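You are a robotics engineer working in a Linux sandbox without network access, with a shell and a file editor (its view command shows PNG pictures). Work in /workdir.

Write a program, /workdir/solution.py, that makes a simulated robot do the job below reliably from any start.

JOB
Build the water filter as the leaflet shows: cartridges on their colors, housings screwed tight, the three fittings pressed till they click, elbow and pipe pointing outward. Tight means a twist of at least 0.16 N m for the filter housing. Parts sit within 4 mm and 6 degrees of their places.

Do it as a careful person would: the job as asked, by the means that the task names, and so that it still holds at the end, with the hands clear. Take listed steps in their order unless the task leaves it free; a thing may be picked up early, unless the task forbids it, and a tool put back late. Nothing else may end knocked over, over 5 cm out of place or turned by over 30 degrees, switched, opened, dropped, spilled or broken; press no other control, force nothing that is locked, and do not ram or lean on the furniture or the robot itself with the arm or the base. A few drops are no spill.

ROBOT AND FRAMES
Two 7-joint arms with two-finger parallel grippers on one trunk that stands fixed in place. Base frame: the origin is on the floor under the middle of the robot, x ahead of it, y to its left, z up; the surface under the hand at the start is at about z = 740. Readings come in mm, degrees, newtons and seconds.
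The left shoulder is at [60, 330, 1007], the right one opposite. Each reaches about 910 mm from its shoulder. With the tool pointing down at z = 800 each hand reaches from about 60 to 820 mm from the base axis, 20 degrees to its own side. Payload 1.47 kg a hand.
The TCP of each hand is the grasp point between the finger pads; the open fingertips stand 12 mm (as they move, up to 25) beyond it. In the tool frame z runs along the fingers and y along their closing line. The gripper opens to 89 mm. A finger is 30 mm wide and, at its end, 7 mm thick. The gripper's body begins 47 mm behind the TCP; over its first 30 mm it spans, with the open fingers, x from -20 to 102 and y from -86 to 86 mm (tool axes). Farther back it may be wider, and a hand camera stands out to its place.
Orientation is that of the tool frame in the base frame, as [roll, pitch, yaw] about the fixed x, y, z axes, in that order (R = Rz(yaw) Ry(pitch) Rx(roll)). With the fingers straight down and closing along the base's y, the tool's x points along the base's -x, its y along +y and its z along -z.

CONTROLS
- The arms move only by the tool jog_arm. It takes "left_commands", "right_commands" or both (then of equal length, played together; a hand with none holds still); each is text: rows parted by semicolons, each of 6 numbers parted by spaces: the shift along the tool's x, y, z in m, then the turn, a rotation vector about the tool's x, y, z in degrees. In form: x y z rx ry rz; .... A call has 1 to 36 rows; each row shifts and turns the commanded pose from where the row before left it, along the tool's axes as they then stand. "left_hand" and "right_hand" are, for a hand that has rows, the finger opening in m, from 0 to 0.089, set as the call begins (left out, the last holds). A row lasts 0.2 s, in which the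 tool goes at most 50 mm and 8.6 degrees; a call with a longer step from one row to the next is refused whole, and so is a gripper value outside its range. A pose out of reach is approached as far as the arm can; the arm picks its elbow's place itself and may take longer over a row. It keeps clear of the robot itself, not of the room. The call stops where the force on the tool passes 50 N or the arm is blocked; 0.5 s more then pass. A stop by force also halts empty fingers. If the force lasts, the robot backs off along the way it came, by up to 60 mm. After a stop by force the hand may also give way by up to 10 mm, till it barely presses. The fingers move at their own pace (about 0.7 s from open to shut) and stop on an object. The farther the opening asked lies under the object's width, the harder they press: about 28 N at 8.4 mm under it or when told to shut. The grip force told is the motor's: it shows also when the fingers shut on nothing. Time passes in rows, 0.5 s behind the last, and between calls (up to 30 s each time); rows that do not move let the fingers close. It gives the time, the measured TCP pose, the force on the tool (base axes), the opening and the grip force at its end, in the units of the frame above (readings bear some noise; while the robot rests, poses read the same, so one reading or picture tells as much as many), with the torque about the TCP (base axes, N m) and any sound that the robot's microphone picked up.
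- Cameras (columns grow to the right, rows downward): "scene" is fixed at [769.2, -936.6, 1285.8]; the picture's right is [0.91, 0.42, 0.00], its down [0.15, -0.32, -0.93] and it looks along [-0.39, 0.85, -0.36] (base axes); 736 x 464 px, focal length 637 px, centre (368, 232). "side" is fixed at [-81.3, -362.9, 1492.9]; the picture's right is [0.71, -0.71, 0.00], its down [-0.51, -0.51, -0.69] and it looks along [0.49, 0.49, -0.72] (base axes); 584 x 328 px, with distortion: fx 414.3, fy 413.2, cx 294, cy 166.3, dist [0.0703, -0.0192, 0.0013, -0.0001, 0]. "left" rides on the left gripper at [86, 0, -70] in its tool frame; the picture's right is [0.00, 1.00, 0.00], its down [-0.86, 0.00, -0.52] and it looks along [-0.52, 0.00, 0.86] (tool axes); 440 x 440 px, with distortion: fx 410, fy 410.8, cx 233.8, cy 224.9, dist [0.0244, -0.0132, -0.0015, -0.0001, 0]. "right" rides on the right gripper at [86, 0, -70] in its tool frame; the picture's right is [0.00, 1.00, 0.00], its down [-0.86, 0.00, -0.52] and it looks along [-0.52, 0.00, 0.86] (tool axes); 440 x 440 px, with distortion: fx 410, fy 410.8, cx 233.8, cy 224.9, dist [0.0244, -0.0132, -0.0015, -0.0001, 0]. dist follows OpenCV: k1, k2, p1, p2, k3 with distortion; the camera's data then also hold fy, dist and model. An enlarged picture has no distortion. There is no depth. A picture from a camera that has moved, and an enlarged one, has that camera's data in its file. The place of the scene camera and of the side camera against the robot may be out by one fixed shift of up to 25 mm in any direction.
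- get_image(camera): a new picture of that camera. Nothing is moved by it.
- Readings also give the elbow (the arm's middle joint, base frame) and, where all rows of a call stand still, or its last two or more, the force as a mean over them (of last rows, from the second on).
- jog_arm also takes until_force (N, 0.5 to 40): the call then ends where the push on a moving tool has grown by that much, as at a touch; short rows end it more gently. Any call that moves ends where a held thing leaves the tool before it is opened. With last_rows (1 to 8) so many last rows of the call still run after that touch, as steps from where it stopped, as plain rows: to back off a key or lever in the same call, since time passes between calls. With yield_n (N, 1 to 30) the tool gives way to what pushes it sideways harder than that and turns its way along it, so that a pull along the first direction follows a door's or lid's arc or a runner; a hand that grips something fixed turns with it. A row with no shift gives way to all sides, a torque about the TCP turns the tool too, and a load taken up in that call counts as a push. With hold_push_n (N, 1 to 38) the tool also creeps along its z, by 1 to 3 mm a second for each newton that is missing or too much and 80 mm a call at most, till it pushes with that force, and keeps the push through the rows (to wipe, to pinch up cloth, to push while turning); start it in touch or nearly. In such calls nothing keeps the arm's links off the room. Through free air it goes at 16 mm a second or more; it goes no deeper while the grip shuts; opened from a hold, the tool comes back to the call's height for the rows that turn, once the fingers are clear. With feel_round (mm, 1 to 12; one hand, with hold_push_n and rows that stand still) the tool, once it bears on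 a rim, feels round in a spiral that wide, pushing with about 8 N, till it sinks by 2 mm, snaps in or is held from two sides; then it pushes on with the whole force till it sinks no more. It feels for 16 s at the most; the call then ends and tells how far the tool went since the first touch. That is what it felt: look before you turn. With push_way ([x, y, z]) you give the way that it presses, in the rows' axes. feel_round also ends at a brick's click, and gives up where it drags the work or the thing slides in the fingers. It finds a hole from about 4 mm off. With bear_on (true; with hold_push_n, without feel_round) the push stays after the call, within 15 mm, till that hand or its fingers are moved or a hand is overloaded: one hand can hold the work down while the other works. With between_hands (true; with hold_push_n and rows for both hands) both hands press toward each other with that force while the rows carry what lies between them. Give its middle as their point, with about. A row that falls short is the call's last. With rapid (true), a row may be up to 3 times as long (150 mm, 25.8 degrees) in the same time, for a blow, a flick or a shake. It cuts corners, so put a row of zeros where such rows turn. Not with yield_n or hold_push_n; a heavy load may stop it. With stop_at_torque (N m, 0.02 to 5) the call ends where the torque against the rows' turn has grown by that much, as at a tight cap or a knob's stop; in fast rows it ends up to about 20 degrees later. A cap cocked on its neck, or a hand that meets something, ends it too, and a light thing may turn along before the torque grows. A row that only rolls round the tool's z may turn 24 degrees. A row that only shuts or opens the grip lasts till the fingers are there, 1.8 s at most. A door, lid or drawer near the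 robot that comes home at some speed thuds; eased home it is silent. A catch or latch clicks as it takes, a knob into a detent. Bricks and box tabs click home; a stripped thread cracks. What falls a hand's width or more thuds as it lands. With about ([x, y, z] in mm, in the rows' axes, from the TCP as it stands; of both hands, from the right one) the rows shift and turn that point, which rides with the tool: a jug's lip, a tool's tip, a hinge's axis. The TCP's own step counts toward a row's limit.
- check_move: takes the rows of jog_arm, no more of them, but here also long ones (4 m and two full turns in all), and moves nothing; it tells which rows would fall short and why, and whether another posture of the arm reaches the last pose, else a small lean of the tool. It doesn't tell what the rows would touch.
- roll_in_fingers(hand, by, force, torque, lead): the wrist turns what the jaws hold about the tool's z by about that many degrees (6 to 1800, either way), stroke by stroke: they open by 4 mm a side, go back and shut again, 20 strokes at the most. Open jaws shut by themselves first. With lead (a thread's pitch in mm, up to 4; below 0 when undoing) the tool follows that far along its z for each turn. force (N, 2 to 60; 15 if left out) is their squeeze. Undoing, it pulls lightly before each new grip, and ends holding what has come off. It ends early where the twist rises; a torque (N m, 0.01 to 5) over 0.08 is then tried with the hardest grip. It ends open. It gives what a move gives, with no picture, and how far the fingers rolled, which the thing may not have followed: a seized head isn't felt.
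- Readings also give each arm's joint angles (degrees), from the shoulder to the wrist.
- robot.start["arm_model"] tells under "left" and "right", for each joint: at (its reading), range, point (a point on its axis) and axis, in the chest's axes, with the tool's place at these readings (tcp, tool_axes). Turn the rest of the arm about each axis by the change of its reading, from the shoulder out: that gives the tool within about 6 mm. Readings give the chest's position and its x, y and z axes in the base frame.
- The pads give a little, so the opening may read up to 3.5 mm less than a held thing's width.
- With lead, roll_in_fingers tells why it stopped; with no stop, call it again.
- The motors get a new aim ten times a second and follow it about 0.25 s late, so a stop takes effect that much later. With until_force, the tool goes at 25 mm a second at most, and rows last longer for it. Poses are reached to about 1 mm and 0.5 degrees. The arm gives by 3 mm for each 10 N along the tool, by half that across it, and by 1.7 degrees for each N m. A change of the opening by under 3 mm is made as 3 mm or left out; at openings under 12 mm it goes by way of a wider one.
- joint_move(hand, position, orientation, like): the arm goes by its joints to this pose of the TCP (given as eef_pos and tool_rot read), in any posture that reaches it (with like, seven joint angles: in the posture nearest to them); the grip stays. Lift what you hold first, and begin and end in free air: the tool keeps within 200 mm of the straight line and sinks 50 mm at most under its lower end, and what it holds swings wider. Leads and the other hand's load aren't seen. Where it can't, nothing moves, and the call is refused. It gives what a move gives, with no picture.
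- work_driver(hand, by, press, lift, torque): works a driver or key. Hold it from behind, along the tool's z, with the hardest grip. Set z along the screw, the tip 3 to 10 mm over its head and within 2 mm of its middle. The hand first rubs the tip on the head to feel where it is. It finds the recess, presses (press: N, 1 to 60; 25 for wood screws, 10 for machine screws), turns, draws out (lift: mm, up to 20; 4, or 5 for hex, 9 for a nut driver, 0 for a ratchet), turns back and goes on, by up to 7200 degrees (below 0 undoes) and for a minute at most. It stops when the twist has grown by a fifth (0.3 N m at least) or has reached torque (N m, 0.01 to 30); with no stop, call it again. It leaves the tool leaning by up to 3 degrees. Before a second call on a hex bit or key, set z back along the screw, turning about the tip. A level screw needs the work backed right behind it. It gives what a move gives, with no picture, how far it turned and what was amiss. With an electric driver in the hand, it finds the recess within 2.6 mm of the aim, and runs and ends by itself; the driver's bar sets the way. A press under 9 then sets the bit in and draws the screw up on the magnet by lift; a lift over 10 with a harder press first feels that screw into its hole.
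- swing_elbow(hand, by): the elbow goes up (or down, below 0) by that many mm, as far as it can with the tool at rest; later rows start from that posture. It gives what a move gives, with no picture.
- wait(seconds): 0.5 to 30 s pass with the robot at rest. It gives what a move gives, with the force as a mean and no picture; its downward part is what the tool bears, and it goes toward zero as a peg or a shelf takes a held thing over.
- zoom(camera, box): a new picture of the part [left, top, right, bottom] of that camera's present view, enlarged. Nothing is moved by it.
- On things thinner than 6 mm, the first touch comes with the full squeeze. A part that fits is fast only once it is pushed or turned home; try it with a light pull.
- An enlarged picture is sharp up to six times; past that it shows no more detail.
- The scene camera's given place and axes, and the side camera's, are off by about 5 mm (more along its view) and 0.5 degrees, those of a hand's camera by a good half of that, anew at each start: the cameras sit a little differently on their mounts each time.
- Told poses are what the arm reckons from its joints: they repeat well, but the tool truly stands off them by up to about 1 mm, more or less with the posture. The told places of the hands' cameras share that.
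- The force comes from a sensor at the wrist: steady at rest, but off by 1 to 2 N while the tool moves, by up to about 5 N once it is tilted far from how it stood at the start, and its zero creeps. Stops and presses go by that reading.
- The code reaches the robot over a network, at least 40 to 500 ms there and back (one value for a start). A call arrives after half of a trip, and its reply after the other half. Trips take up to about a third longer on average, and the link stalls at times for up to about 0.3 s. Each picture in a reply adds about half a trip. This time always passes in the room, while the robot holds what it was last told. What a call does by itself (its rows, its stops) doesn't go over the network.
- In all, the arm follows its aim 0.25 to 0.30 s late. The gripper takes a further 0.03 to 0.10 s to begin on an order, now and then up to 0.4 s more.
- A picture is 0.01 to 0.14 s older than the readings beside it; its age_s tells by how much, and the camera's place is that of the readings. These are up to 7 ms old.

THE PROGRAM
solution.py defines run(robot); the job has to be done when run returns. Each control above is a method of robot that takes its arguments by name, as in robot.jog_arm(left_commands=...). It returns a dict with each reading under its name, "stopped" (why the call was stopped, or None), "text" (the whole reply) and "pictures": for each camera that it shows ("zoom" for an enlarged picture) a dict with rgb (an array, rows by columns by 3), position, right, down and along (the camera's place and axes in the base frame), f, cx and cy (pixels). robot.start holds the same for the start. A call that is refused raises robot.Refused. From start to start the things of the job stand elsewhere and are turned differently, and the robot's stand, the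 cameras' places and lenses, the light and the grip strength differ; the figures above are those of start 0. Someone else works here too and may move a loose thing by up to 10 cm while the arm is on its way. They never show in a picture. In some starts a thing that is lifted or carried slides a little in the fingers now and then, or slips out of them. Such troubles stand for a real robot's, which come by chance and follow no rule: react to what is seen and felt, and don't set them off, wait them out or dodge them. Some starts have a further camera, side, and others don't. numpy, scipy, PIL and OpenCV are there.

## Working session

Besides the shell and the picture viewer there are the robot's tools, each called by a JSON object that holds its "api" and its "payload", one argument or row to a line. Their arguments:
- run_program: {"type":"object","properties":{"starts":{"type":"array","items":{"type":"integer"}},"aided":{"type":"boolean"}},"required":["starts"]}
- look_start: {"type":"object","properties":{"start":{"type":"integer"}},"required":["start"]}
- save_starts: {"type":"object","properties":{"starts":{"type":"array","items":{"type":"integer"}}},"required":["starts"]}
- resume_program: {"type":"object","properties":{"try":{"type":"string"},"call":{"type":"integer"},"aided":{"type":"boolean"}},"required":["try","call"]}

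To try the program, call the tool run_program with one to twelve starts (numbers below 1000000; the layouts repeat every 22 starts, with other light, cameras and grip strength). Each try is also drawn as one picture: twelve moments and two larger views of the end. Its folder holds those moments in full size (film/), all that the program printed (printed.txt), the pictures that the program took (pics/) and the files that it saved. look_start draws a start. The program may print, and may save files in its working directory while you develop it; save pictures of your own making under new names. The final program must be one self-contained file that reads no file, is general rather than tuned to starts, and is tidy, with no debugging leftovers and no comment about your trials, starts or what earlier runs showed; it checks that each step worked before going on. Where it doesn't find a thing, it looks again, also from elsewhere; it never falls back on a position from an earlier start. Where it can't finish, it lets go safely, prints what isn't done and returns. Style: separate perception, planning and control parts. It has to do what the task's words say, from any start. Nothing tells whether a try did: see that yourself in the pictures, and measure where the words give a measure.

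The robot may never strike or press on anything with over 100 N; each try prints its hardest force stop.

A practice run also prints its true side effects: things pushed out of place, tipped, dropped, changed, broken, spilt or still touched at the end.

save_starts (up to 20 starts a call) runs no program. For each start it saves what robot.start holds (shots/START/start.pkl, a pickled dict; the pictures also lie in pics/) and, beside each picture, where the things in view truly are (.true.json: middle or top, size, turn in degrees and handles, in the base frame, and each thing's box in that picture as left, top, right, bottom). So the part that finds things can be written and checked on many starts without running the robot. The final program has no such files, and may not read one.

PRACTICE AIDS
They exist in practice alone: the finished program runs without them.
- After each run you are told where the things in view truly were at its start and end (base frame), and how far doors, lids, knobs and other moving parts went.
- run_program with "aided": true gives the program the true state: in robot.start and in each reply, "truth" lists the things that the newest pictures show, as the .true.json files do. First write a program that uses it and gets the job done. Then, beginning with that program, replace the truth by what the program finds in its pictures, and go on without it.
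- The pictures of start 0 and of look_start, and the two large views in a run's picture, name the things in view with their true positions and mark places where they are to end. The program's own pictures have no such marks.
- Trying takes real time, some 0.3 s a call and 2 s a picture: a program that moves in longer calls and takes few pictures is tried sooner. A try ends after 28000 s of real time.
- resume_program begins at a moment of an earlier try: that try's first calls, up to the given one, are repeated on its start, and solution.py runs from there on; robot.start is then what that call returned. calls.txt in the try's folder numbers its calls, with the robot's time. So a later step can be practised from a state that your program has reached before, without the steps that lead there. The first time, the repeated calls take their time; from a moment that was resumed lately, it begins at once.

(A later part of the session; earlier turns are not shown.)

```bash
cd /workdir && sed -n 1,330p src/50_planning.py
```

```text
# =============================================================================
# Planning: grasps
# =============================================================================

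PAD_HALF = 16.0         # half of a finger's width
FLOOR_GAP = 1.5         # left between a fingertip and what it reaches down to
PLAYS = {7.0: 0.0, 3.5: 1.5}        # how far each open finger may stand from the part, with the price


@dataclass(eq=False)
class Grasp:
    pose: np.ndarray    # of the tool, in the part's frame
    width: float
    cost: float = 0.0
    play: float = 7.0   # how far each open finger stands from the part

    @property
    def opening(self):
        return min(round(self.width + 2 * self.play), FULL_OPENING) if self.width else 0


def tip_frame(tilt, depth, height, flip):
    """The tool's axes at the fingertips, for a hand that leans from a part's axis toward its +x.

    The pads reach `depth` past the axis and come down to `height` on it.
    """
    sine, cosine = np.sin(np.radians(tilt)), np.cos(np.radians(tilt))
    return (shift(PAD_HALF * cosine - depth, 0, height + PAD_HALF * sine) @ turn(Y, tilt)
            @ FINGERS_DOWN @ turn(Z, 180 * flip))


def between_pads(kind, frame):
    """The points of the part that the pads close on from this tip frame, in that frame."""
    local = apply(inverse(frame), kind.shape.skin)
    return local[(np.abs(local[:, 0]) < PAD_HALF + 1.5) & (local[:, 2] < 1.5) & (local[:, 2] > -40)]


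def pinch(kind, frame, weighed=False):
    """The grasp that the pads make when they close from this tip frame; None if it is unsound.

    It costs more the less of the part the pads touch, and, if weighed, the farther out that hangs.
    """
    between = between_pads(kind, frame)
    if not len(between):
        return None
    low, high = between[:, 1].min(), between[:, 1].max()
    held = between[(np.abs(between[:, 0]) < PAD_HALF - 2.5) & (between[:, 2] < -2.5)]
    sides = [held[np.abs(held[:, 1] - end) < 0.15][:, ::2] for end in (low, high)]
    if not (len(sides[0]) and len(sides[1])) or high - low > FULL_OPENING - 12:
        return None
    skew = distance.cdist(*(thinned(side, 60) for side in sides)).min() / (high - low)
    span = max(np.linalg.norm(np.ptp(side, axis=0)) for side in sides)
    if skew > 0.13 or span < 3:
        return None
    pose = frame @ shift(0, (low + high) / 2, -fingertip(high - low))
    lever = np.linalg.norm(apply(inverse(frame), kind.shape.middle)[::2] - sides[0].mean(0))
    return Grasp(pose, high - low, 1.5 * ramp(span, 18, 3) + 4 * skew + weighed * min(0.5 * lever / span, 3))


def grasps(world, kind, pose):
    """Ways to hold a part, cheapest first, each with the part's poses in which it may be used."""
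    flipped = shift(0, 0, kind.length) @ UPTURNED
    found = []
    for part, play in itertools.product([pose] + [pose @ flipped] * kind.reversible, PLAYS):
        up = part[2, :3]
        if up[2] > 0.75:
            ways = standing_grasps(kind, part, np.eye(4))
        elif up[2] > -0.75:
            ways = lying_grasps(world, kind, part @ turn(Z, heading(up) * kind.round), play)
        else:
            ways = [] if kind.reversible else standing_grasps(kind, part, flipped)
        found += [(replace(grasp, play=play, cost=grasp.cost + PLAYS[play]), poses) for grasp, poses in ways]
    return sorted(found, key=lambda entry: entry[0].cost)


def standing_grasps(kind, pose, top):
    turns = [turn(Z, angle) for angle in range(0, 360, 15)]
    found = []
    for tilt, height in itertools.product((0, 15, 30, 45, 60), kind.holds):
        depth = PAD_HALF * np.cos(np.radians(tilt)) + 10 * np.sin(np.radians(tilt))
        for side in [np.eye(4)] if kind.round else turns:
            grasp = pinch(kind, top @ side @ tip_frame(tilt, depth, height, 0))
            if grasp:
                grasp.cost += tilt / 25 + 0.15 * kind.holds.index(height)
                poses = [pose @ way for way in turns] if kind.round else [pose]
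                found += [(replace(grasp, pose=grasp.pose @ turn(Z, flip)), poses)
                          for flip in ((0, 180) if tilt else (0,))]
    return found


def lying_grasps(world, kind, pose, play):
    """Grasps across a lying part, and as a last resort from above in other directions."""
    above, middle = turn(Z, heading(pose[2, :3])), kind.length / 2 - PAD_HALF
    ways = [(tilt, height, np.eye(4), abs(tilt - 45) / 40)
            for tilt in (45, 38, 52, 30, 60, 70, 90) for height in kind.holds]
    ways += [(90, height, np.eye(4), 3) for height in np.arange(-12, kind.length - 15, 14)]
    ways += [(90, middle, turn(Z, 90) @ shift(aside * X), 2 + abs(aside) / 10) for aside in (0, 9, -9)]
    if not kind.round and world.straddles(kind, pose):
        ways += [(90, middle, turn(Z, angle) @ shift(aside * X), 4) for angle in range(0, 180, 15)
                 for aside in np.linspace(-1, 1, 17) * (kind.length / 2 + 8)]
    found = []
    for tilt, height, twist, price in ways:
        depth = PAD_HALF * np.cos(np.radians(tilt)) + 14 * np.sin(np.radians(tilt))
        for _ in range(2):
            depth -= floor_lack(world, kind, pose, above @ tip_frame(tilt, depth, height, 0) @ twist, play)
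        grasp = pinch(kind, above @ tip_frame(tilt, depth, height, 0) @ twist, weighed=True)
        if grasp:
            grasp.cost += price
            found += [(replace(grasp, pose=grasp.pose @ turn(Z, flip)), [pose]) for flip in (0, 180)]
    return found


def floor_lack(world, kind, pose, frame, play):
    """How far the fingertips, at this tip frame on the part, have to rise to clear what is under them."""
    across = between_pads(kind, frame)[:, 1]
    if not len(across):
        return 0.0
    tips = apply(pose @ frame, [(x, y, 0) for x in (-PAD_HALF, 0, PAD_HALF) for reach in (0, play, play + 9)
                                for y in (across.min() - reach, across.max() + reach)])
    return max(0.0, (world.floor(tips, kind).clip(TABLE_TOP) + FLOOR_GAP - tips[:, 2]).max())


def presses(kind):
    """Ways to push a fitting home: shut fingers on its top, or for the pipe pads on its shoulder."""
    found = []
    for tilt, side, flip in itertools.product((0, 10, 20, 30, 40, 50, 60), range(0, 360, 15), (0, 1)):
        cosine = np.cos(np.radians(tilt))
        if kind is PIPE and tilt >= 30:
            frame, width = tip_frame(tilt, 2 * PAD_HALF * cosine - 1, 40, flip), 9.6
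        elif kind is not PIPE and tilt <= 30 and (tilt or not flip):
            frame, width = tip_frame(tilt, PAD_HALF * cosine * (2 if tilt else 1), kind.length, flip), 0
        else:
            continue
        found.append(Grasp(turn(Z, side) @ frame @ shift(0, 0, -fingertip(width)), width,
                           abs(tilt - 40 * (kind is PIPE)) / 20, play=5.0))
    return found


# =============================================================================
# Planning: free room, reach and routes
# =============================================================================

APPROACH = 60.0         # the empty hand comes this far along its own axis
ROUTE_GAPS = (22, 12)   # kept between a travelling hand and everything else: as a rule, and at least
SAG = 25.0              # how far a carried part may slide down in the fingers unnoticed
ROBOT_BODY = [Box((-135, -45, 0), (-45, 45, 1500)), Box((-200, -120, 1450), (100, 120, 1900))]


class Room:
    """What an arm has to keep clear of."""

    SIDE, BACK = 560.0, 560.0       # how far beyond the board's middle there is sure to be no wall
    SIGHT = 45.0                    # clearances are told up to this size

    def __init__(self, world, but=(), more=()):
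        self.solids = [*ROBOT_BODY, *more]
        self.limit, self.table_edge = np.array([1000.0, 700.0]), world.table_edge
        for thing in world.things(but):
            slab = shift(0, 0, -2 * (thing.kind in (BOARD, BASE)))
            self.solids += [thing.solids[0].moved(slab), *thing.solids[1:]]
        if world.board.pose is not None:
            self.limit = np.maximum(world.board.pose[:2, 3] + (self.BACK, self.SIDE), 620)
        if world.leaflet.pose is None:
            edge = 540 if world.board.pose is None else world.board.pose[0, 3] + BOARD_HALF[1] + 30
            self.solids.append(Box((edge, -450, TABLE_TOP), (1100, 450, 1005)))

    def clearance(self, points):
        """For each set of points, its least distance from anything; level tops count 2 mm lower."""
        gap = np.minimum(points[..., 2].min(1) - TABLE_TOP + 2, (self.limit - points[..., :2].max(1)).min(1))
        return np.minimum(gap, least_distance(self.solids, points, self.SIGHT))


def least_distance(solids, points, sight):
    centres = (points.min(1) + points.max(1)) / 2
    radii = np.linalg.norm(points.max(1) - centres, axis=1)
    gap = np.full(len(points), sight)
    for solid in solids:
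        near = (solid.distance(centres) < radii + gap) & (gap > 0)
        if near.any():
            gap[near] = np.minimum(gap[near], solid.distance(points[near]).min(1))
    return gap


def posture_costs(chain, room, joints):
    """A price for each posture that grows as joints near their limits and links near things."""
    links = chain.link_points(joints)
    tools = chain.forward(joints)[0]
    gap = np.minimum.reduce([links[..., 2].min(1) - TABLE_TOP,
                             (room.limit - links[..., :2].max(1)).min(1),
                             least_distance(room.solids, links[:, 2:], 120.0)]) - chain.LINK_RADIUS
    column = np.stack([np.tile(chain.shoulder - k * 70 * Z, (len(joints), 1)) for k in range(4)], 1)
    hand = apply(tools, [(0, 0, -20), (0, 0, -100), (70, 0, -80), (0, 0, -190)])
    own = np.concatenate([column, links[:, :6]], 1)
    gap = np.minimum(gap, np.linalg.norm(hand[:, :, None] - own[:, None], axis=3).min((1, 2)) - 115)
    spare = chain.spare(joints)
    return np.where((gap > 8) & (spare > 3), 2 * ramp(gap, 45, 8) + 1.5 * ramp(spare, 20, 3), np.inf)


def solve_postures(chain, room, tools, also):
    """Postures for the tool poses from which the poses in `also` can be reached too, with prices."""
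    joints, costs = np.zeros((len(tools), 7)), np.full(len(tools), np.inf)
    wrists = tools[:, :3, 3] - 250 * tools[:, :3, 2] - chain.shoulder
    for swivel in (0, 45, -45):
        todo = np.flatnonzero((costs > 1.5) & (np.linalg.norm(wrists, axis=1) < 800))
        if not len(todo):
            break
        found, reached = chain.postures(tools[todo], swivel)
        todo, found = todo[reached], found[reached]
        if not len(todo):
            continue
        price = posture_costs(chain, room, found)
        farther = tools[todo].copy()
        farther[:, :3, 3] += 12 * unit(wrists[todo])
        for poses in (farther, *(poses[todo] for poses in also)):
            near, reached = chain.follow(found, poses)
            jump = np.degrees(np.abs(near - found).max(1))
            price = np.maximum(price, np.where(reached & (jump < 50), ramp(jump, 25, 50)
                                               + posture_costs(chain, room, near), np.inf))
        price += abs(swivel) / 90
        better = price < costs[todo]
        joints[todo[better]], costs[todo[better]] = found[better], price[better]
    return joints, costs


def route(chain, room, start, goal, opening, load=None):
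    """Postures between which the arm can swing by its joints from start to goal, or None."""
    hand = np.vstack([thinned(points, 150) for points in hand_points(round(opening))])
    body = hand if load is None else np.vstack([hand, thinned(load, 120)])
    sag = np.outer((np.arange(len(body)) >= len(hand)) * (np.arange(len(body)) % 2), SAG * Z)
    stops = np.vstack([start, goal, waypoints(chain, start), waypoints(chain, goal)])
    ends = np.isfinite(posture_costs(chain, room, stops))
    tools = chain.forward(stops)[0]
    lengths = (distance.cdist(stops, stops, "chebyshev") + 0.3
               + distance.cdist(tools[:, :3, 3], tools[:, :3, 3]) / 300)
    if load is not None:
        lengths += 3 * ramp(tools[:, 0, 3], room.table_edge + 90, room.table_edge + 30)

    def is_clear(one, other, least):
        count = int(np.degrees(np.abs(stops[other] - stops[one]).max()) / 2.5) + 3
        joints = np.linspace(stops[one], stops[other], count)
        poses = chain.forward(joints)[0]
        places, points = poses[:, :3, 3], apply(poses, body) - sag
        bulge = np.linalg.norm(places - np.linspace(places[0], places[-1], count), axis=1).max()
        if bulge > 170 or places[:, 2].min() < places[[0, -1], 2].min() - 40:
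            return False
        gap, wanted = room.clearance(points), np.full(count, least)
        for end, stop in ((0, one), (-1, other)):
            if stop < 2:
                moved = np.linalg.norm(points - points[end], axis=2).max(1)
                wanted = np.minimum(wanted, gap[end] - max(1, gap[end] / 5) + 0.1 * moved)
        safe = np.isfinite(posture_costs(chain, room, joints))
        return (gap >= wanted).all() and safe[0 if ends[one] else count // 3:].all()

    for least in ROUTE_GAPS:
        path = shortest_path(lengths, np.flatnonzero(ends), lambda one, other: is_clear(one, other, least))
        if path:
            return stops[path]
    return None


def shortest_path(lengths, nodes, is_clear):
    """The nodes by which node 1 is reached from node 0, or None; legs are checked only as needed."""
    frontier, before = [(0.0, 0.0, 0, None)], {}
    while frontier and 1 not in before:
        _, length, node, parent = heapq.heappop(frontier)
        if node not in before and (parent is None or is_clear(parent, node)):
            before[node] = parent
            for other in nodes:
                total = length + lengths[node, other]
                heapq.heappush(frontier, (total + lengths[other, 1] * (other != 1), total, other, node))
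    if 1 not in before:
        return None
    path = [1]
    while before[path[0]]:
        path.insert(0, before[path[0]])
    return path


def waypoints(chain, joints):
    """Postures above and behind this one, and plain ones with the fingers down, by which to leave it."""
    tool = chain.forward(joints)[0][0]
    inward = unit((chain.shoulder - tool[:3, 3]) * (1, 1, 0))
    ways = [-50 * tool[:3, 2], 60 * (Z - tool[:3, 2]), 35 * Z, 70 * Z, 120 * Z, 190 * Z, 70 * Z - 50 * inward,
            150 * Z - 100 * inward, 70 * Z + 50 * inward, 150 * Z + 100 * inward, 260 * Z + 130 * inward]
    found, reached = chain.follow(np.tile(joints, (len(ways), 1)), np.array([shift(way) @ tool for way in ways]), 12)
    plain = np.tile(np.radians([0, -15, 0, 115, 0, 80, 0]), (2, 1))
    plain[:, 0] = np.arctan2(-inward[1], -inward[0]) * chain.axes[0, 2]
    plain[:, 6] = joints[6]
    plain[1, 1:6] = (plain[1, 1:6] + found[-1, 1:6]) / 2
    plain[1, 0] = (plain[1, 0] + found[-1, 0]) / 2
    return np.vstack([found[reached], plain])


# =============================================================================
# Planning: moving a part
# =============================================================================

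LIFT = 45.0             # a part is raised this far before it travels
HOVER = 52.0            # and comes to a halt this far over what it goes into
POISE = 28.0            # from this far over that, its seat in the fingers is looked at
MOST_DROP = 9.0         # it is let go of this far over the board at most, if the fingers reach below it
ANY_HEADING = tuple(range(-165, 181, 15))
SHOVE = 50.0            # a hemmed-in part is pushed this far
FAIR_COST = 7.0         # a move that costs less needs no second thought


@dataclass(eq=False)
class Target:
    """Where a part is to be set down."""
    pose: np.ndarray
    entry: float = 0.0          # how deep it goes into or over something on the base
    slack: float = 6.0          # how far short of the pose it may come to rest
    touch: float = 6.0          # the force, in N, that tells that it has come to rest
    headings: tuple = ()        # the turns about the vertical to choose from, if the heading is free


@dataclass(eq=False)
class Reach:
    """A posture in which an arm holds a part, that stands in this pose, with this grasp."""
    arm: "Arm"
    grasp: Grasp
    pose: np.ndarray
    joints: np.ndarray
    cost: float

    @property
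    def tool(self):
        return self.pose @ self.grasp.pose
```

```bash
cd /workdir && sed -n 330,600p src/50_planning.py
```

```text
    def posture(self, tool):
        """The joint angles for a tool pose nearby."""
        return self.arm.chain.follow(self.joints, tool[None])[0][0]


@dataclass(eq=False)
class Move:
    pick: Reach
    place: Reach
    target: Target

    @property
    def cost(self):
        travel = np.abs(self.pick.joints - self.place.joints).max()
        travel += np.abs(self.pick.joints - self.pick.arm.joints).max()
        return self.pick.grasp.cost + self.pick.cost + self.place.cost + 0.12 * travel


class Planner:
    """Finds which arm can take a part how, and put it where."""

    def __init__(self, world, arms):
        self.world, self.arms = world, arms
        self.active = None          # the arm that is over the table; the other one is parked
        self.failed = []            # (arm, tool pose) that went wrong and isn't tried again

    def room(self, arm, but=(), parked=True):
        other = next(other for other in self.arms if other is not arm)
        return Room(self.world, but, other.chain.solids(other.parking if parked else other.joints))

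    def lookout(self, point, reach, slant, azimuths):
        """The handiest arm and posture in which a camera looks at the point, or None."""
        sights = [np.sin(np.radians(slant)) * level(azimuth) + np.cos(np.radians(slant)) * Z for azimuth in azimuths]
        tools = np.array([camera_tool(point + reach * sight, -sight, level(roll))
                          for sight in sights for roll in range(0, 360, 30)])
        gaps = Room(self.world).clearance(apply(tools, np.vstack(hand_points(round(FULL_OPENING)))))
        tools, found = tools[gaps > 30], []
        for arm in self.arms if len(tools) else ():
            joints, costs = solve_postures(arm.chain, self.room(arm), tools, ())
            costs += 0.3 * np.abs(joints - arm.joints).max(1) + (arm is not self.active)
            found += [(costs.min(), arm, joints[costs.argmin()])] * bool(costs.min() < np.inf)
        return min(found, key=lambda entry: entry[0])[1:] if found else None

    def reaches(self, thing, options, lift, arms=None, touching=False):
        """Those of the (grasp, part's pose) options that the arms can take up and leave again."""
        costs = self.hand_costs(thing, options, lift, touching)
        options = [option for option, cost in zip(options, costs) if cost < np.inf]
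        if not options:
            return []
        tools = np.array([pose @ grasp.pose for grasp, pose in options])
        also = (tools @ shift(0, 0, -APPROACH), shift(0, 0, lift) @ tools)
        found = []
        for arm in arms or self.arms:
            joints, prices = solve_postures(arm.chain, self.room(arm, (thing,)), tools, also)
            prices += costs[costs < np.inf] + 0.4 * (arm is not self.active)
            for failed_arm, tool in self.failed:
                prices += 4 * (failed_arm is arm) * (np.abs(tools - tool)[:, :3, 2:] < [0.25, 25]).all((1, 2))
            found += [Reach(arm, grasp, pose, posture, price)
                      for (grasp, pose), posture, price in zip(options, joints, prices) if price < np.inf]
        return found

    def hand_costs(self, thing, options, lift, touching=False):
        """A price for each option that grows as the hand comes near things."""
        room, costs = Room(self.world, (thing,)), np.zeros(len(options))
        own = {grasp: fits_round(thing.kind, grasp, touching) for grasp in {grasp for grasp, _ in options}}
        costs += [0 if own[grasp] else np.inf for grasp, _ in options]
        tools = np.array([pose @ grasp.pose for grasp, pose in options])
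        sizes = [(round(grasp.width), grasp.opening) for grasp, _ in options]
        for size in set(sizes):
            shut, opened = hand_points(size[0]), hand_points(size[1])
            stages = [(opened, 0, 0), (shut, 0, 0), (opened, APPROACH / 3, 0), (opened, APPROACH, 0),
                      (shut, 0, lift / 3), (shut, 0, lift)]
            for (tips, body), back, up in stages:
                for points, least, ample in ((tips, 3.0, 9.0), (body, 7.0, 25.0)):
                    todo = np.flatnonzero([size == other for other in sizes] & (costs < np.inf))
                    if len(todo):
                        gap = room.clearance(apply(shift(0, 0, up) @ tools[todo] @ shift(0, 0, -back), points))
                        costs[todo] = np.maximum(costs[todo], np.where(gap < least, np.inf,
                                                                       2 * ramp(gap, ample, least)))
        return costs

    def adapted(self, thing, reach):
        """The tool's pose for a reach, as the part is now known to lie; None if it no longer suits."""
        tools = np.array([shift(0, 0, rise) @ thing.pose @ reach.grasp.pose for rise in np.arange(0, 3.1, 0.5)])
        gaps = Room(self.world, (thing,)).clearance(apply(tools, hand_points(reach.grasp.opening)[0]))
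        best = np.argmax(gaps >= min(gaps.max() - 0.3, 3.0))
        return tools[best] if gaps[best] > 1.5 and mismatch(thing.kind, thing.pose, reach.pose) < 8 else None

    def places(self, thing, grasps_, target, arms=None):
        """The reaches with which the part, held with one of these grasps, gets to the target."""
        shape = thing.kind.shape
        centre = apply(target.pose, shape.middle * (abs(target.pose[2, 2]) < 0.5))
        headings = target.headings or (ANY_HEADING if thing.kind.round else (0,))
        poses = np.array([turn(Z, angle, centre) @ target.pose for angle in headings])
        if target.headings:
            poses = poses[self.stands_free(thing, poses, target.entry)]
        floor, drops = apply(target.pose, shape.points)[:, 2].min(), {}
        for grasp in grasps_:
            lowest = apply(target.pose @ grasp.pose, hand_points(round(grasp.width))[0])[:, 2].min()
            drops[grasp] = 0.0 if target.entry else np.clip(floor + FLOOR_GAP - lowest, 0, MOST_DROP)
        options = [(grasp, shift(0, 0, drops[grasp]) @ pose) for grasp in grasps_ for pose in poses]
        reaches = self.reaches(thing, options, target.entry + HOVER, arms) if options else []
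        for reach in reaches:
            blind = target.entry and not in_sight(shift(0, 0, target.entry + POISE) @ reach.tool, reach.pose[:3, 3])
            reach.cost += 3 * bool(blind) + drops[reach.grasp] / 3
        return reaches

    def stands_free(self, thing, poses, entry):
        """For each pose, whether the part keeps clear of all but what it stands on."""
        points = apply(poses, thing.kind.shape.points)
        points[..., 2] = np.maximum(points[..., 2], points[..., 2].min() + entry + 12)
        return Room(self.world, (thing,)).clearance(points) > 10

    def move(self, thing, pose, target):
        """The best way to bring the part from this pose to the target in one grip, or None."""
        best, ways = None, grasps(self.world, thing.kind, pose)
        while ways and (best is None or ways[0][0].cost + 1.2 < best.cost):
            count = max(1, 96 // len(ways[0][1]))
            batch, ways = ways[:count], ways[count:]
            picks = self.reaches(thing, [(grasp, part) for grasp, parts in batch for part in parts], LIFT)
            usable = sorted({pick.grasp for pick in picks}, key=lambda grasp: grasp.cost)
            while usable and (best is None or usable[0].cost + 1.2 < best.cost):
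                count = 6 if target.headings or thing.kind.round else 96
                places, usable = self.places(thing, usable[:count], target), usable[count:]
                moves = [Move(pick, place, target) for pick in picks for place in places
                         if pick.grasp is place.grasp and pick.arm is place.arm]
                best = min(moves + [best] * bool(best), key=lambda move: move.cost, default=None)
        return best

    def plan(self, thing, goal):
        """The next move on the part's way to the goal: straight there, or to where it is regripped."""
        direct = self.arrival(thing, thing.pose, goal)
        if direct and direct.cost < FAIR_COST:
            return direct
        fallback = None
        for target in self.stopovers(thing, goal.pose[:3, 3]):
            first = self.move(thing, thing.pose, target)
            second = first and self.arrival(thing, self.world.settled(thing.kind, first.place.pose), goal)
            if second:
                return direct if direct and direct.cost < max(first.cost, second.cost) + 2 else first
            fallback = fallback or first
        return direct or fallback

    def arrival(self, thing, pose, goal):
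        """The best move to the goal; a fitting may get there askew, as it can be turned on its pin."""
        move = self.move(thing, pose, goal)
        if thing.kind.round or move and move.cost < FAIR_COST - 2:
            return move
        headings = ANY_HEADING
        while len(headings) > 12:
            askew = self.move(thing, pose, replace(goal, headings=headings))
            if askew is None or move and move.cost < askew.cost + 2:
                break
            if self.aligning(thing, askew.place.pose, goal.pose):
                return askew
            stuck = heading((inverse(goal.pose) @ askew.place.pose)[:3, 0])
            headings = tuple(angle for angle in headings if abs(wrap(angle - stuck)) > 35)
        return move

    def stopovers(self, thing, toward):
        """Places on the board where the part may be set down, standing ones first."""
        kind, spots = thing.kind, self.free_spots(thing, toward)
        poses = [shift(spot) for spot in spots if kind is not PIPE]
        poses += [self.world.settled(kind, shift(spot - apply(rest, kind.shape.middle)) @ rest)
                  for spot in spots[:4] for rest in kind.rests if abs(rest[2, 2]) < 0.5]
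        return [Target(pose, headings=ANY_HEADING) for pose in poses]

    def pressing(self, thing):
        """The best reach for pushing a fitting home, or None."""
        reaches = self.reaches(thing, [(grasp, thing.pose) for grasp in presses(thing.kind)], 0, touching=True)
        return min(reaches, key=lambda reach: reach.cost + reach.grasp.cost, default=None)

    def shoving(self, thing):
        """The reach from which shut fingers push a hemmed-in part into the open, and their way; or None."""
        points, middle, board = thing.points, thing.middle, self.world.board
        others = self.world.solids(but=(thing,))
        best = np.inf, None
        for angle in range(0, 360, 15):
            way = level(angle)
            gaps = least_distance(others, points + np.outer((0, 0.2, 0.5, 1), SHOVE * way)[:, None], 40.0)
            end = apply(inverse(board.pose), middle + SHOVE * way)
            if gaps.min() < gaps[0] - 1 or gaps[-1] < 12 or end[1] < 30 - BOARD_HALF[1]:
                continue
            frame = shift(middle) @ turn(Z, angle - 90)
            local = apply(inverse(frame), points)
            frame = frame @ shift(0, local[np.abs(local[:, 0]) < PAD_HALF + 4, 1].min() - 18, 0)
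            under = apply(frame, [(x, y, 0) for x in (-20, 0, 20) for y in np.arange(-11, SHOVE + 11, 6)])
            frame[2, 3] = self.world.floor(under, thing.kind).max() + 2 * FLOOR_GAP
            if frame[2, 3] > points[:, 2].max() - 6:
                continue
            tools = [frame @ FINGERS_DOWN @ turn(Z, flip) @ shift(0, 0, -fingertip(0)) for flip in (0, 180)]
            for reach in self.reaches(thing, [(Grasp(inverse(thing.pose) @ tool, 0), thing.pose) for tool in tools], 0):
                cost = (reach.cost + self.hand_costs(thing, [(reach.grasp, shift(SHOVE * way) @ thing.pose)], 0)[0]
                        - gaps[-1] / 10 - 2 * abs(way @ thing.pose[:3, 2]))
                best = min(best, (cost, (reach, SHOVE * way)), key=lambda entry: entry[0])
        return best[1]

    def turning(self, thing, pose, angle):
        """The reach from which a mounted part in this pose is best turned about its axis, and how
        far (at most by the angle, anticlockwise from above); None if no hand can do it."""
        widest = 2 * thing.kind.shape.solids[0].radius
        ways = [way for way in grasps(self.world, thing.kind, pose)
                if thing.kind is not HOUSING or way[0].width > 0.9 * widest]
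        best = np.inf, None
        while ways and ways[0][0].cost + 1.2 < best[0]:
            count = max(1, 96 // len(ways[0][1]))
            batch, ways = ways[:count], ways[count:]
            reaches = self.reaches(thing, [(grasp, part) for grasp, parts in batch for part in parts], 0)
            for reach, free in zip(reaches, self.sweeps(thing, reaches, angle)):
                cost = reach.cost + reach.grasp.cost + 4 * (1 - free / angle)
                if abs(free) >= min(abs(angle), 25) and cost < best[0]:
                    best = cost, (reach, free)
        return best[1]

    def aligning(self, thing, pose, goal):
        """The same for the turn that gives a fitting on its pin the goal's heading, past nothing in its way."""
        angle = wrap(heading(goal[:3, 0]) - heading(pose[:3, 0])) or 0.1
        passed = np.array([turn(Z, part, pose[:3, 3]) @ pose for part in np.linspace(0, angle, 19)])
        if abs(angle) > 45 and not self.stands_free(thing, passed, PIN_HEIGHT)[2:].all():
            angle -= 360 * np.sign(angle)
        return self.turning(thing, pose, angle)

    def sweeps(self, thing, reaches, angle):
        """For each reach, how much of this turn about the part's axis the open hand can make."""
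        free, hands_room = np.zeros(len(reaches)), Room(self.world, (thing,))
        for arm in self.arms:
            going = np.flatnonzero([reach.arm is arm for reach in reaches])
            joints, room = np.array([reaches[k].joints for k in going]), self.room(arm, (thing,))
            for part in np.linspace(0, angle, int(np.ceil(abs(angle) / 10)) + 1)[1:]:
                if not len(going):
                    break
                tools = np.array([turn(Z, part, reaches[k].pose[:3, 3]) @ reaches[k].tool for k in going])
                joints, fine = arm.chain.follow(joints, tools)
                fine &= np.isfinite(posture_costs(arm.chain, room, joints)) & (arm.chain.spare(joints) > 8)
                for opening in {reaches[k].grasp.opening for k in going}:
                    alike = np.array([reaches[k].grasp.opening == opening for k in going])
                    for points, least in zip(hand_points(opening), (3.0, 6.0)):
                        fine[alike] &= hands_room.clearance(apply(tools[alike], points)) > least
                going, joints = going[fine], joints[fine]
                free[going] = part
        return free

    def free_spots(self, thing, toward, count=7):
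        """Clear places on the board, near the way from the part to a point and in easy reach."""
        board = self.world.board.pose
        spots = apply(board, [(x, y, 0) for x in range(-375, 376, 25) for y in range(-125, 126, 25)])
        others = self.world.solids(but=(thing,))
        gap = least_distance(others, (spots + 12 * Z)[:, None], 110.0)
        stretch = np.min([np.abs(np.linalg.norm((spots - arm.chain.shoulder)[:, :2], axis=1) - 480)
                          for arm in self.arms], axis=0)
        detour = np.linalg.norm(spots - thing.middle, axis=1) + np.linalg.norm(spots - toward, axis=1)
        costs = np.where(gap > 48, detour / 200 + stretch / 100 - gap / 25, np.inf)
        chosen = []
        while len(chosen) < count and costs.min() < np.inf:
            chosen.append(spots[costs.argmin()])
            costs[np.linalg.norm(spots - chosen[-1], axis=1) < 85] = np.inf
        return chosen


def fits_round(kind, grasp, touching):
    """Whether the hand gets to the grasp without meeting the part anywhere but with its pads."""
    for opening, back in ((grasp.opening, 0), (grasp.opening, APPROACH / 3), (round(grasp.width), 0)):
        tips, body = hand_points(opening)
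        tool = grasp.pose @ shift(0, 0, -back)
        shut = opening < grasp.opening or not opening
        for points, least in ((tips, -2.0 if shut or touching else 2.0), (body, 2.5 if shut else 4.0)):
            if min(solid.distance(apply(tool, points)).min() for solid in kind.shape.solids) < least:
                return False
    return True
```

```bash
cd /workdir && cat dev/debug.py dev/resume.py dev/x_last.py dev/x_arg.py dev/ed.py dev/lib.py dev/lg.sh dev/lq.sh; ls dev; ls
```

```text
# ---- development instrumentation (not part of the final program)
import pickle as _pickle, time as _time, traceback as _tb
np.set_printoptions(precision=1, suppress=True, linewidth=200)
Grasp.tilt=property(lambda g:angle_between(g.pose[:3,2],-Z))
SHOTS=[]; STATE={'job':None,'tag':'','n':0,'truth':None,'sum':[],'after':None}; _LOG=open('log.txt','w')
def _t(): return f"[{STATE['n']}|{STATE['job'].rig.reading.get('time_s',0):.0f}]"
def log(*a): print(_t(),*a,file=_LOG,flush=True)
def note(s): STATE['sum'].append(s)
_call=Rig.call
def _logged_call(self,control,**a):
    try: r=_call(self,control,**a)
    except Refusal as e: log('   REFUSED',str(e)[:150]); note('ref'); raise
    STATE['n']+=1
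    if r.get('truth') is not None: STATE['truth']=r['truth']
    hand=a.get('hand') or ('left' if 'left_commands' in a else 'right' if 'right_commands' in a else None)
    if r.get('heard'): note(str(r['heard']))
    if hand and (control!='joint_move' or r.get('stopped') or r.get('heard')):
        arm=self.arms[hand=='right']; opts={k:v for k,v in a.items() if not k.endswith('commands') and k not in('hand','push_way','position','orientation','like')}
        ex={k:v for k,v in r.items() if not k.startswith(('left','right','chest','text','pictures','truth','time','stopped ')) and v is not None}
        log('   .',control[:4],opts,arm.pose[:3,3],'F',arm.force,'M',arm.torque.round(2).tolist(),'o',arm.opening,str(ex)[:330].replace("the force on the tool changed by as much as was asked; the commanded pose now lies ","TOUCH "))
    elif r.get('heard'): log('   heard',r['heard'])
    if STATE['after']: STATE['after'](self,control,a,r)
    return r
Rig.call=_logged_call
_look=Arm.look
def _logged_look(self,*a):
    v=_look(self,*a); w=STATE['job'].world
    SHOTS.append(dict(n=STATE['n'],tag=STATE['tag'],hand=self.hand,rgb=cv2.imencode('.png',v.rgb)[1],focal=v.focal,centre=v.centre,tool=v.tool,opening=v.opening,correction=self.camera.correction,grey=self.camera.grey,
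        world=[(t.kind.name,t.pose,t.mounted) for t in (w.board,w.holder,w.leaflet,w.base,*w.parts)],truth=STATE['truth'],load=self.load and w.parts.index(self.load)))
    return v
Arm.look=_logged_look
def _near(kind,pose):
    tr=[t for t in STATE['truth'] or [] if all(w in t['name'] for w in kind.name.split())]
    if not tr or pose is None: return ''
    m=apply(pose,kind.shape.middle); t=min(tr,key=lambda t:np.linalg.norm(m-t['centre']))
    return f"true{t['centre']} tilt{t.get('tilt')} yaw{t.get('yaw')}"
def _step(a,b,kind):
    if a is None or b is None: return ''
    d=difference(b,a,kind.shape.middle); return f"d{d[:3]} r{np.degrees(d[3:])}"
_track=track
def track(world,thing,views):
    r,p=_track(world,thing,views); log('  track',thing.kind.name,f'{r:.2f}',apply(p,thing.kind.shape.middle),_step(thing.pose,p,thing.kind),_near(thing.kind,p)); return r,p
_track_mounted=track_mounted
def track_mounted(world,thing,seat,views):
    r,p=_track_mounted(world,thing,seat,views); log('  mounted',thing.kind.name,f'{r:.2f}',apply(p,thing.kind.shape.middle),_step(seat,p,thing.kind),f'head{heading(p[:3,0]):.1f}',_near(thing.kind,p)); return r,p
_detect=detect
def detect(world,thing,views,search):
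    t0=_time.process_time(); r,p=_detect(world,thing,views,search); log('  detect',thing.kind.name,f'{r:.2f}',None if p is None else (apply(p,thing.kind.shape.middle),p[2,:3].round(2).tolist()),f'{_time.process_time()-t0:.0f}s'); return r,p
_fit_held=fit_held
def fit_held(kind,pose,view,*a,**k):
    p=_fit_held(kind,pose,view,*a,**k); T=inverse(view.tool); log('  held',kind.name,f'{edge_support(kind.shape,p,[view])[0]:.2f}',apply(p,kind.shape.middle),'in tool',_step(T@pose,T@p,kind),_near(kind,p))
    if mismatch(kind,pose,p)>3: note(f'slid{mismatch(kind,pose,p):.0f}')
    return p
def _wrap(cls,name,describe,short=None):
    f=getattr(cls,name)
    def g(self,*a,**k):
        old=STATE['tag']; STATE['tag']=name; log(name.upper(),describe(*a,**k))
        if short: note(short(*a,**k))
        try: return f(self,*a,**k)
        except Setback as e:
            if not hasattr(e,'told'): log('SETBACK',e); e.told=True; note(f"<<{STATE['n']}:{str(e)[:60]}>>")
            raise
        finally: STATE['tag']=old
    setattr(cls,name,g)
def _reach(r): return f"{r.arm.hand} tilt{r.grasp.tilt:.0f} w{r.grasp.width:.0f} h{r.grasp.pose[2,3]:.0f} play{r.grasp.play} c{r.cost:.1f} at{r.tool[:3,3]} z{r.tool[:3,2].round(2).tolist()} q{np.degrees(r.joints).round().astype(int)}"
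def _to(m): return '' if m.target.entry and not m.target.headings else '~' if m.target.entry else '>S' if m.target.pose[2,2]>.5 else '>L'
_wrap(Hands,'carry',lambda th,m:f"{th.kind.name} {_to(m)} cost {m.cost:.1f}",lambda th,m:f"{th.kind.name[:3]}{_to(m)}{m.pick.arm.hand[0].upper()}{m.pick.grasp.tilt:.0f}")
_wrap(Hands,'approach',lambda th,r,*a,**k:_reach(r))
_wrap(Hands,'place',lambda r,t,*a,**k:_reach(r))
_wrap(Hands,'_lower',lambda a,p,t,search:'',None)
for _n in ('screw','press','align'): _wrap(Hands,_n,lambda th,*a,**k:th.kind.name,lambda th,*a,_n=_n,**k:_n[:3].upper())
_wrap(Hands,'shove',lambda th,r,w:f'{th.kind.name} {w}',lambda *a:'SHOVE'); _wrap(Hands,'put_aside',lambda a:'',lambda a:'ASIDE'); _wrap(Scout,'review',lambda:'',lambda:'REVIEW')
_wrap(Scout,'locate',lambda th,*a,**k:th.kind.name,lambda th,*a,**k:'LOC-'+th.kind.name[:3])
_wrap(Job,'advance',lambda s:s.kind.name); _wrap(Job,'prepare',lambda:'')
_low=Hands._lower
def _lower(self,arm,pose,target,search):
    ok=_low(self,arm,pose,target,search); m=arm.pose[2,3]-(pose@arm.grasp.pose)[2,3]; log('  lowered',ok,f'missing {m:.1f}')
    if not ok: note(f'miss{m:.0f}')
    return ok
Hands._lower=_lower
_tig=Hands._tighten
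def _tighten(self,*a):
    d,t=_tig(self,*a); log('  stroke',f'{d:.0f} {t:.2f}')
    if t>.1: note(f"{STATE['job'].steps[0].part.wound-d:.0f}/{t:.2f}")
    return d,t
Hands._tighten=_tighten
_edge=find_table_edge
def find_table_edge(*a):
    e=_edge(*a); log('edge',round(e)); return e
_colours=socket_colours
def socket_colours(*a):
    c=_colours(*a); log('colours',c)
    if c!=('white','black','orange'): note(str(c))
    return c
def run(robot):
    t0=_time.time(); job=STATE['job']=Job(robot)
    try: job.build()
    except Exception: print(_tb.format_exc()[-1200:])
    finally:
        _pickle.dump(SHOTS,open('shots.pkl','wb')); log('END real',round(_time.time()-t0),'cpu',round(_time.process_time()),'pics',len(SHOTS))
        print(' '.join(STATE['sum']),f'| real {_time.time()-t0:.0f} cpu {_time.process_time():.0f}')
def restore(robot,run,n):
    "the job as it stood at the picture nearest to call n of that run"
    job=STATE['job']=Job(robot); S=_pickle.load(open(f'/workdir/runs/{run}/shots.pkl','rb')); d=min(S,key=lambda d:abs(d['n']-n)); w=job.world
    for t,(name,pose,m) in zip((w.board,w.holder,w.leaflet,w.base,*w.parts),d['world']): t.pose,t.mounted=pose,m
    for arm in job.rig.arms:
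        e=[e for e in S if e['hand']==arm.hand][-1]; arm.camera.correction,arm.camera.grey=e['correction'],e['grey']
        if e['correction'][:3,3].any()==0:
            vs=[View(dict(rgb=cv2.imdecode(e['rgb'],1),f=e['focal'],cx=e['centre'][0]+.5,cy=e['centre'][1]+.5),arm.camera,e['tool'],e['opening']) for e in S if e['hand']==arm.hand and e['n']<27]
            calibrate(arm.camera,vs)
    vs=[View(dict(rgb=cv2.imdecode(e['rgb'],1),f=e['focal'],cx=e['centre'][0]+.5,cy=e['centre'][1]+.5),job.rig.arms[e['hand']=='right'].camera,e['tool'],e['opening']) for e in S[:8]]
    w.table_edge=find_table_edge(w.board.pose,vs)
    return job
def run(robot):
    job=restore(robot,RUN,CALL); job.steps=leaflet_steps(('white','black','orange'))[FROM:]
    job.planner.active=next((a for a in job.rig.arms if np.abs(a.joints-a.parking).max()>.15),None)
    job.prepare=lambda:True
    try: job.build()
    except Exception: print(_tb.format_exc()[-1200:])
    finally:
        _pickle.dump(SHOTS,open('shots.pkl','wb')); print(' '.join(STATE['sum']))
RUN,CALL,FROM='020_start85',555,11
def sub(f,a,b,c=1):
    f='/workdir/src/'+[n for n in __import__('os').listdir('/workdir/src') if n.startswith(f)][0] if len(f)==2 else f
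    s=open(f).read(); assert s.count(a)==c,(f,a,s.count(a)); open(f,'w').write(s.replace(a,b))
def cut(f,a,b,new):
    "replace from a up to (not including) b"
    f='/workdir/src/'+[n for n in __import__('os').listdir('/workdir/src') if n.startswith(f)][0] if len(f)==2 else f
    s=open(f).read(); assert s.count(a)==1,(f,a,s.count(a)); i=s.index(a); j=s.index(b,i+1) if b else len(s); open(f,'w').write(s[:i]+new+s[j:])
import glob,os,sys
def source(names=None):
    fs=sorted(glob.glob('/workdir/src/*.py'))
    if names: fs=[f for f in fs if os.path.basename(f)[:2] in names]
    return ''.join(open(f).read() for f in fs)
def load(g,names=None):
    import types
    for f in sorted(glob.glob('/workdir/src/*.py')):
        if names and os.path.basename(f)[:2] not in names: continue
        exec(compile(open(f).read(),f,'exec'),g)
if __name__=='__main__':
    s=source()
    for e in sys.argv[1:]: s+='\n'+open(e).read()
    open('/workdir/solution.py','w').write(s.rstrip('\n')+'\n'); compile(s,'solution.py','exec'); print(len(s.splitlines()),'lines')
#!/bin/bash
# usage: lg.sh run_dir from_call to_call
grep '^\[' runs/$1/log.txt | awk -F'[][|]' -v a=$2 -v b=$3 '$2>=a && $2<=b' | sed -e "s/'stopped': //; s/stopped in row//; s/ (left hand)//; s/ (right hand)//; s/'until_force'/uf/; s/'left_hand'/L/; s/'right_hand'/R/; s/00000000[0-9]*//; s/99999999[0-9]*//; s/  */ /g; s/\[ /[/g" | cut -c1-${4:-230}
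#!/bin/bash
# usage: lq.sh run from to [width]   (log without the calls)
bash dev/lg.sh $1 $2 $3 ${4:-170} | grep -v '\] \. \|ADVANCE\|_LOWER\|stroke' | sed -E 's/\.0([],])/\1/g'
debug.py
ds.py
ed.py
grip_view.py
lg.sh
lib.py
lq.sh
meas.py
mini.py
mounts.pkl
resume.py
sheet.py
t.py
t2.py
t_base.py
t_cal.py
t_det.py
t_det2.py
t_edge.py
t_fing.py
t_gain.py
t_head.py
t_held.py
t_kin.py
t_none.py
t_plan.py
t_rival.py
t_route.py
t_track.py
world_22.pkl
world_23.pkl
world_24.pkl
world_25.pkl
world_3.pkl
world_4.pkl
world_44.pkl
world_45.pkl
world_47.pkl
world_48.pkl
world_49.pkl
world_5.pkl
world_50.pkl
world_52.pkl
world_53.pkl
world_54.pkl
world_56.pkl
world_57.pkl
world_58.pkl
world_6.pkl
world_66.pkl
world_67.pkl
world_68.pkl
world_73.pkl
world_74.pkl
world_75.pkl
world_76.pkl
world_77.pkl
world_78.pkl
world_79.pkl
world_80.pkl
world_81.pkl
x_arg.py
x_chk.py
x_dims.py
x_jm.py
x_last.py
x_phys.py
x_screw.py
x_survey.py
x_twist.py
xlib.py
dev
pics
runs
shots
solution.py
src
start0
view
```

```bash
cd /workdir && bash dev/lq.sh 023_start95 180 205 | head -50; echo ------; bash dev/lg.sh 023_start103 105 150 200 | head -70
```

```text
[183|351] lowered True missing 0.1
[187|356] mounted orange cartridge 0.64 [474.7 -29.3 823.6] d[0.5 -0.2 -0.4] r[-0.1 0.1 3.2] head137.6 true[475, -29, 824] tilt0 yaw24.0
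[187|356] CARRY housing cost 2.9
[187|356] APPROACH left tilt60 w57 h63 play7.0 c1.6 at[619. 194.2 786.6] z[-0.42, -0.21, -0.88] q[7 53 1 68 15 84 30]
[193|364] track housing 0.58 [613.5 190.9 781. ] d[1.1 0.1 1. ] r[-48.8 -23.8 -1.6] true[613, 191, 780] tilt90 yaw116.0
[193|364] detect housing 0.60 (array([614. , 191.2, 781.5]), [0.88, 0.48, 0.02]) 4s
[193|364] SETBACK the housing lies otherwise than planned for
[193|364] CARRY housing cost 3.1
[193|364] APPROACH left tilt60 w57 h63 play7.0 c1.9 at[620.2 194.3 787.4] z[-0.43, -0.22, -0.87] q[6 54 1 66 15 85 29]
[196|372] track housing 0.57 [613.5 190.9 781. ] d[-0.1 0.1 0.1] r[-56.7 -28.3 -1. ] true[613, 191, 780] tilt90 yaw116.0
[196|372] detect housing 0.60 (array([613.5, 191. , 781. ]), [0.82, 0.57, 0.02]) 4s
[196|372] SETBACK the housing lies otherwise than planned for
[196|372] CARRY housing cost 3.1
[196|372] APPROACH left tilt60 w57 h63 play7.0 c1.8 at[620.1 194.3 787.4] z[-0.43, -0.22, -0.88] q[6 54 1 66 15 85 29]
[199|380] track housing 0.57 [613.5 190.9 781. ] d[0. 0. 0.1] r[-56. -27.9 -1. ] true[613, 191, 780] tilt90 yaw116.0
[199|380] detect housing 0.60 (array([613.6, 191. , 781. ]), [0.74, 0.68, 0.02]) 4s
[199|380] SETBACK the housing lies otherwise than planned for
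[199|380] CARRY housing cost 3.1
[199|380] APPROACH left tilt60 w57 h63 play7.0 c1.8 at[620.2 194.3 787.4] z[-0.43, -0.22, -0.87] q[6 54 1 66 15 85 29]
[202|388] track housing 0.56 [613.5 190.8 781.1] d[-0.1 0. 0.2] r[-55.1 -27.5 -0.9] true[613, 191, 780] tilt90 yaw116.0
[202|388] detect housing 0.60 (array([613.6, 191. , 781. ]), [0.75, 0.67, 0.02]) 4s
[202|388] SETBACK the housing lies otherwise than planned for
[202|388] CARRY housing cost 3.1
[202|388] APPROACH left tilt60 w57 h63 play7.0 c1.8 at[620.1 194.3 787.5] z[-0.44, -0.22, -0.87] q[6 54 1 66 15 85 30]
[205|396] track housing 0.58 [613.6 190.9 781. ] d[0.1 0.1 0.1] r[-52. -26.3 -1. ] true[613, 191, 780] tilt90 yaw116.0
[205|396] detect housing 0.59 (array([613.6, 191. , 781. ]), [0.95, 0.3, 0.02]) 4s
[205|396] SETBACK the housing lies otherwise than planned for
[205|396] CARRY housing cost 3.1
[205|396] APPROACH left tilt60 w57 h63 play7.0 c1.8 at[620.2 194.3 787.5] z[-0.43, -0.22, -0.87] q[6 54 1 66 15 85 29]
------
[106|219] . jog_ {uf: 6.0} [513.7 34.6 834.8] F [0.1 0.7 0.3] M [-0.02, 0.11, 0.0] o 14.0 {" 32: TOUCH on the row's line, as far along as the tool got"}
[107|220] lowered True missing 0.5
[108|221] . jog_ {R: 0.028} [513.6 34.7 834.8] F [0.6 0.4 0.1] M [-0.07, 0.08, 0.0] o 27.7 {}
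[109|223] . jog_ {} [514.3 35.1 894.2] F [0. -0.3 -0.8] M [0.03, 0.02, -0.01] o 27.7 {}
[111|225] mounted riser 0.61 [513.5 34.5 802. ] d[-0. 0.1 -0. ] r[0.7 -0. -0. ] head-173.1 true[514.0, 34.0, 802.0] tilt0 yaw-83.0
[111|225] ADVANCE riser
[111|225] ADVANCE white cartridge
[111|225] CARRY white cartridge cost 0.8
[111|225] APPROACH right tilt15 w40 h61 play7.0 c0.0 at[645.1 -99.3 813.2] z[0.26, -0.04, -0.97] q[25 33 -2 102 -13 33 42]
[113|229] . jog_ {R: 0.054} [629.8 -96.7 871.2] F [0.9 0.1 -0.3] M [-0.02, 0.11, -0.02] o 53.6 {}
[115|230] track white cartridge 0.43 [646.9 -100. 792. ] d[-1.8 -0.1 -0. ] r[0. 0. -21.2] true[647.0, -101.0, 792.0] tilt0 yaw-116.0
[115|230] detect white cartridge 0.52 (array([647.4, -99.9, 792.2]), [0.01, 0.01, 1.0]) 3s
[116|236] . jog_ {} [632.6 -91.6 861.4] F [0.6 -0.2 -0.4] M [0.04, 0.07, 0.01] o 53.6 {}
[118|241] . jog_ {uf: 5} [644.1 -98.1 813.1] F [0.5 0. 0.1] M [0.0, 0.07, -0.01] o 53.6 {}
[119|242] . jog_ {R: 0.0} [643.9 -98. 813. ] F [0.5 -0.1 0.3] M [0.01, 0.08, -0.01] o 39.2 {}
[120|244] . jog_ {} [643.6 -98.1 858. ] F [0.8 0.4 -1. ] M [-0.08, 0.09, -0.03] o 39.2 {}
[120|244] PLACE right tilt15 w40 h61 play7.0 c0.0 at[684.1 9. 845.2] z[0.26, 0.03, -0.97] q[31 45 -1 76 -7 45 28]
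[124|251] . jog_ {uf: 4} [684.4 8.8 924.9] F [0.6 0.1 -0.3] M [-0.01, 0.09, 0.01] o 39.2 {}
[126|252] held white cartridge 0.65 [689.3 9.3 903.8] in tool d[1.3 0.1 0.5] r[-0.6 0.4 -0.1] true[688.0, 9.0, 898.0] tilt1 yaw-78.0
[126|252] track base 0.67 [605.5 48.1 774.5] d[1.2 0.5 0. ] r[0. -0. -0.2] true[604.0, 47.0, 774.0] tilt0 yaw172.0
[126|252] _LOWER 
[127|254] . jog_ {} [683.5 9.3 920.3] F [0.7 0. -0.6] M [-0.03, 0.1, 0.0] o 39.2 {}
[129|257] . jog_ {uf: 6.0} [683.6 9.6 910.2] F [0.7 0. -0.4] M [0.0, 0.1, 0.0] o 39.2 {}
[130|264] . jog_ {uf: 6.0} [685.1 9.4 851.5] F [0.5 0. 0.6] M [-0.03, 0.09, 0.0] o 39.2 {" 30: TOUCH on the row's line, as far along as the tool got"}
[131|265] lowered False missing 6.0
[132|268] . jog_ {} [683.6 8. 926. ] F [0.5 0.1 -0.3] M [-0.03, 0.07, 0.0] o 39.2 {}
[134|269] held white cartridge 0.67 [688.7 8.6 904.5] in tool d[0.3 0.1 0.1] r[-0.2 -0.1 0.1] true[687.0, 8.0, 898.0] tilt0 yaw-78.0
[134|269] track base 0.69 [605.5 48.2 774.5] d[0. 0.1 0. ] r[0. -0. 0.] true[604.0, 47.0, 774.0] tilt0 yaw172.0
[134|269] _LOWER 
[135|271] . jog_ {} [683. 9.7 919.8] F [0.6 0.2 -1. ] M [0.0, 0.06, 0.01] o 39.2 {}
[137|273] . jog_ {uf: 6.0} [683.6 9.6 910.7] F [0.9 0.1 -0.6] M [-0.02, 0.11, 0.0] o 39.2 {}
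[138|280] . jog_ {uf: 6.0} [685. 9.7 851.4] F [0.6 -0.1 0.5] M [-0.01, 0.12, 0.01] o 39.2 {" 30: TOUCH on the row's line, as far along as the tool got"}
[140|299] . jog_ {'hold_push_n': 8, 'feel_round': 4} [681.5 10.2 851.6] F [3.4 -6.7 7.3] M [-0.36, 0.03, -0.01] o 39.2 {'the right tool went since the first touch': [-3.6, 0.4, 0.0]}
[140|299] lowered False missing 6.6
[141|301] . jog_ {} [679.2 14.7 918.8] F [0.6 -0.1 -0.1] M [0.0, 0.09, 0.0] o 39.2 {}
[143|302] held white cartridge 0.69 [684.2 15.7 897.8] in tool d[0.4 -0.1 -0. ] r[0.2 2.1 -0.1] true[682.0, 15.0, 891.0] tilt2 yaw-74.0
[143|302] track base 0.67 [605.1 48.5 774.5] d[-0.4 0.3 0. ] r[0. -0. 0.1] true[604.0, 47.0, 774.0] tilt0 yaw172.0
[143|302] _LOWER 
[144|304] . jog_ {} [683.8 9.5 913.8] F [0.8 0.1 -0.3] M [-0.03, 0.12, 0.0] o 39.2 {}
[146|307] . jog_ {uf: 6.0} [683.3 9.6 908.8] F [0.1 0. -0.3] M [-0.02, 0.04, 0.0] o 39.2 {}
[147|314] . jog_ {uf: 6.0} [683.8 9.7 851.3] F [1. -0.4 0.7] M [-0.03, 0.06, 0.01] o 39.2 {" 30: TOUCH on the row's line, as far along as the tool got"}
[149|332] . jog_ {'hold_push_n': 8, 'feel_round': 4} [686.5 7.8 851.1] F [-2.4 2.9 5.8] M [0.14, 0.18, 0.03] o 38.5 {'the right tool went since the first touch': [3.0, -2.0, 0.0]}
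[149|332] lowered False missing 6.5
[150|335] . jog_ {} [685.3 4.6 919.6] F [0.8 0.1 -0.2] M [-0.02, 0.11, -0.01] o 38.2 {}
[150|335] SETBACK the white cartridge doesn't go down to its place
[150|335] PUT_ASIDE 
[150|335] PLACE right tilt13 w39 h61 play7.0 c0.0 at[481.1 -121.2 812.6] z[0.21, 0.06, -0.98] q[27 9 0 139 -7 20 18]
```

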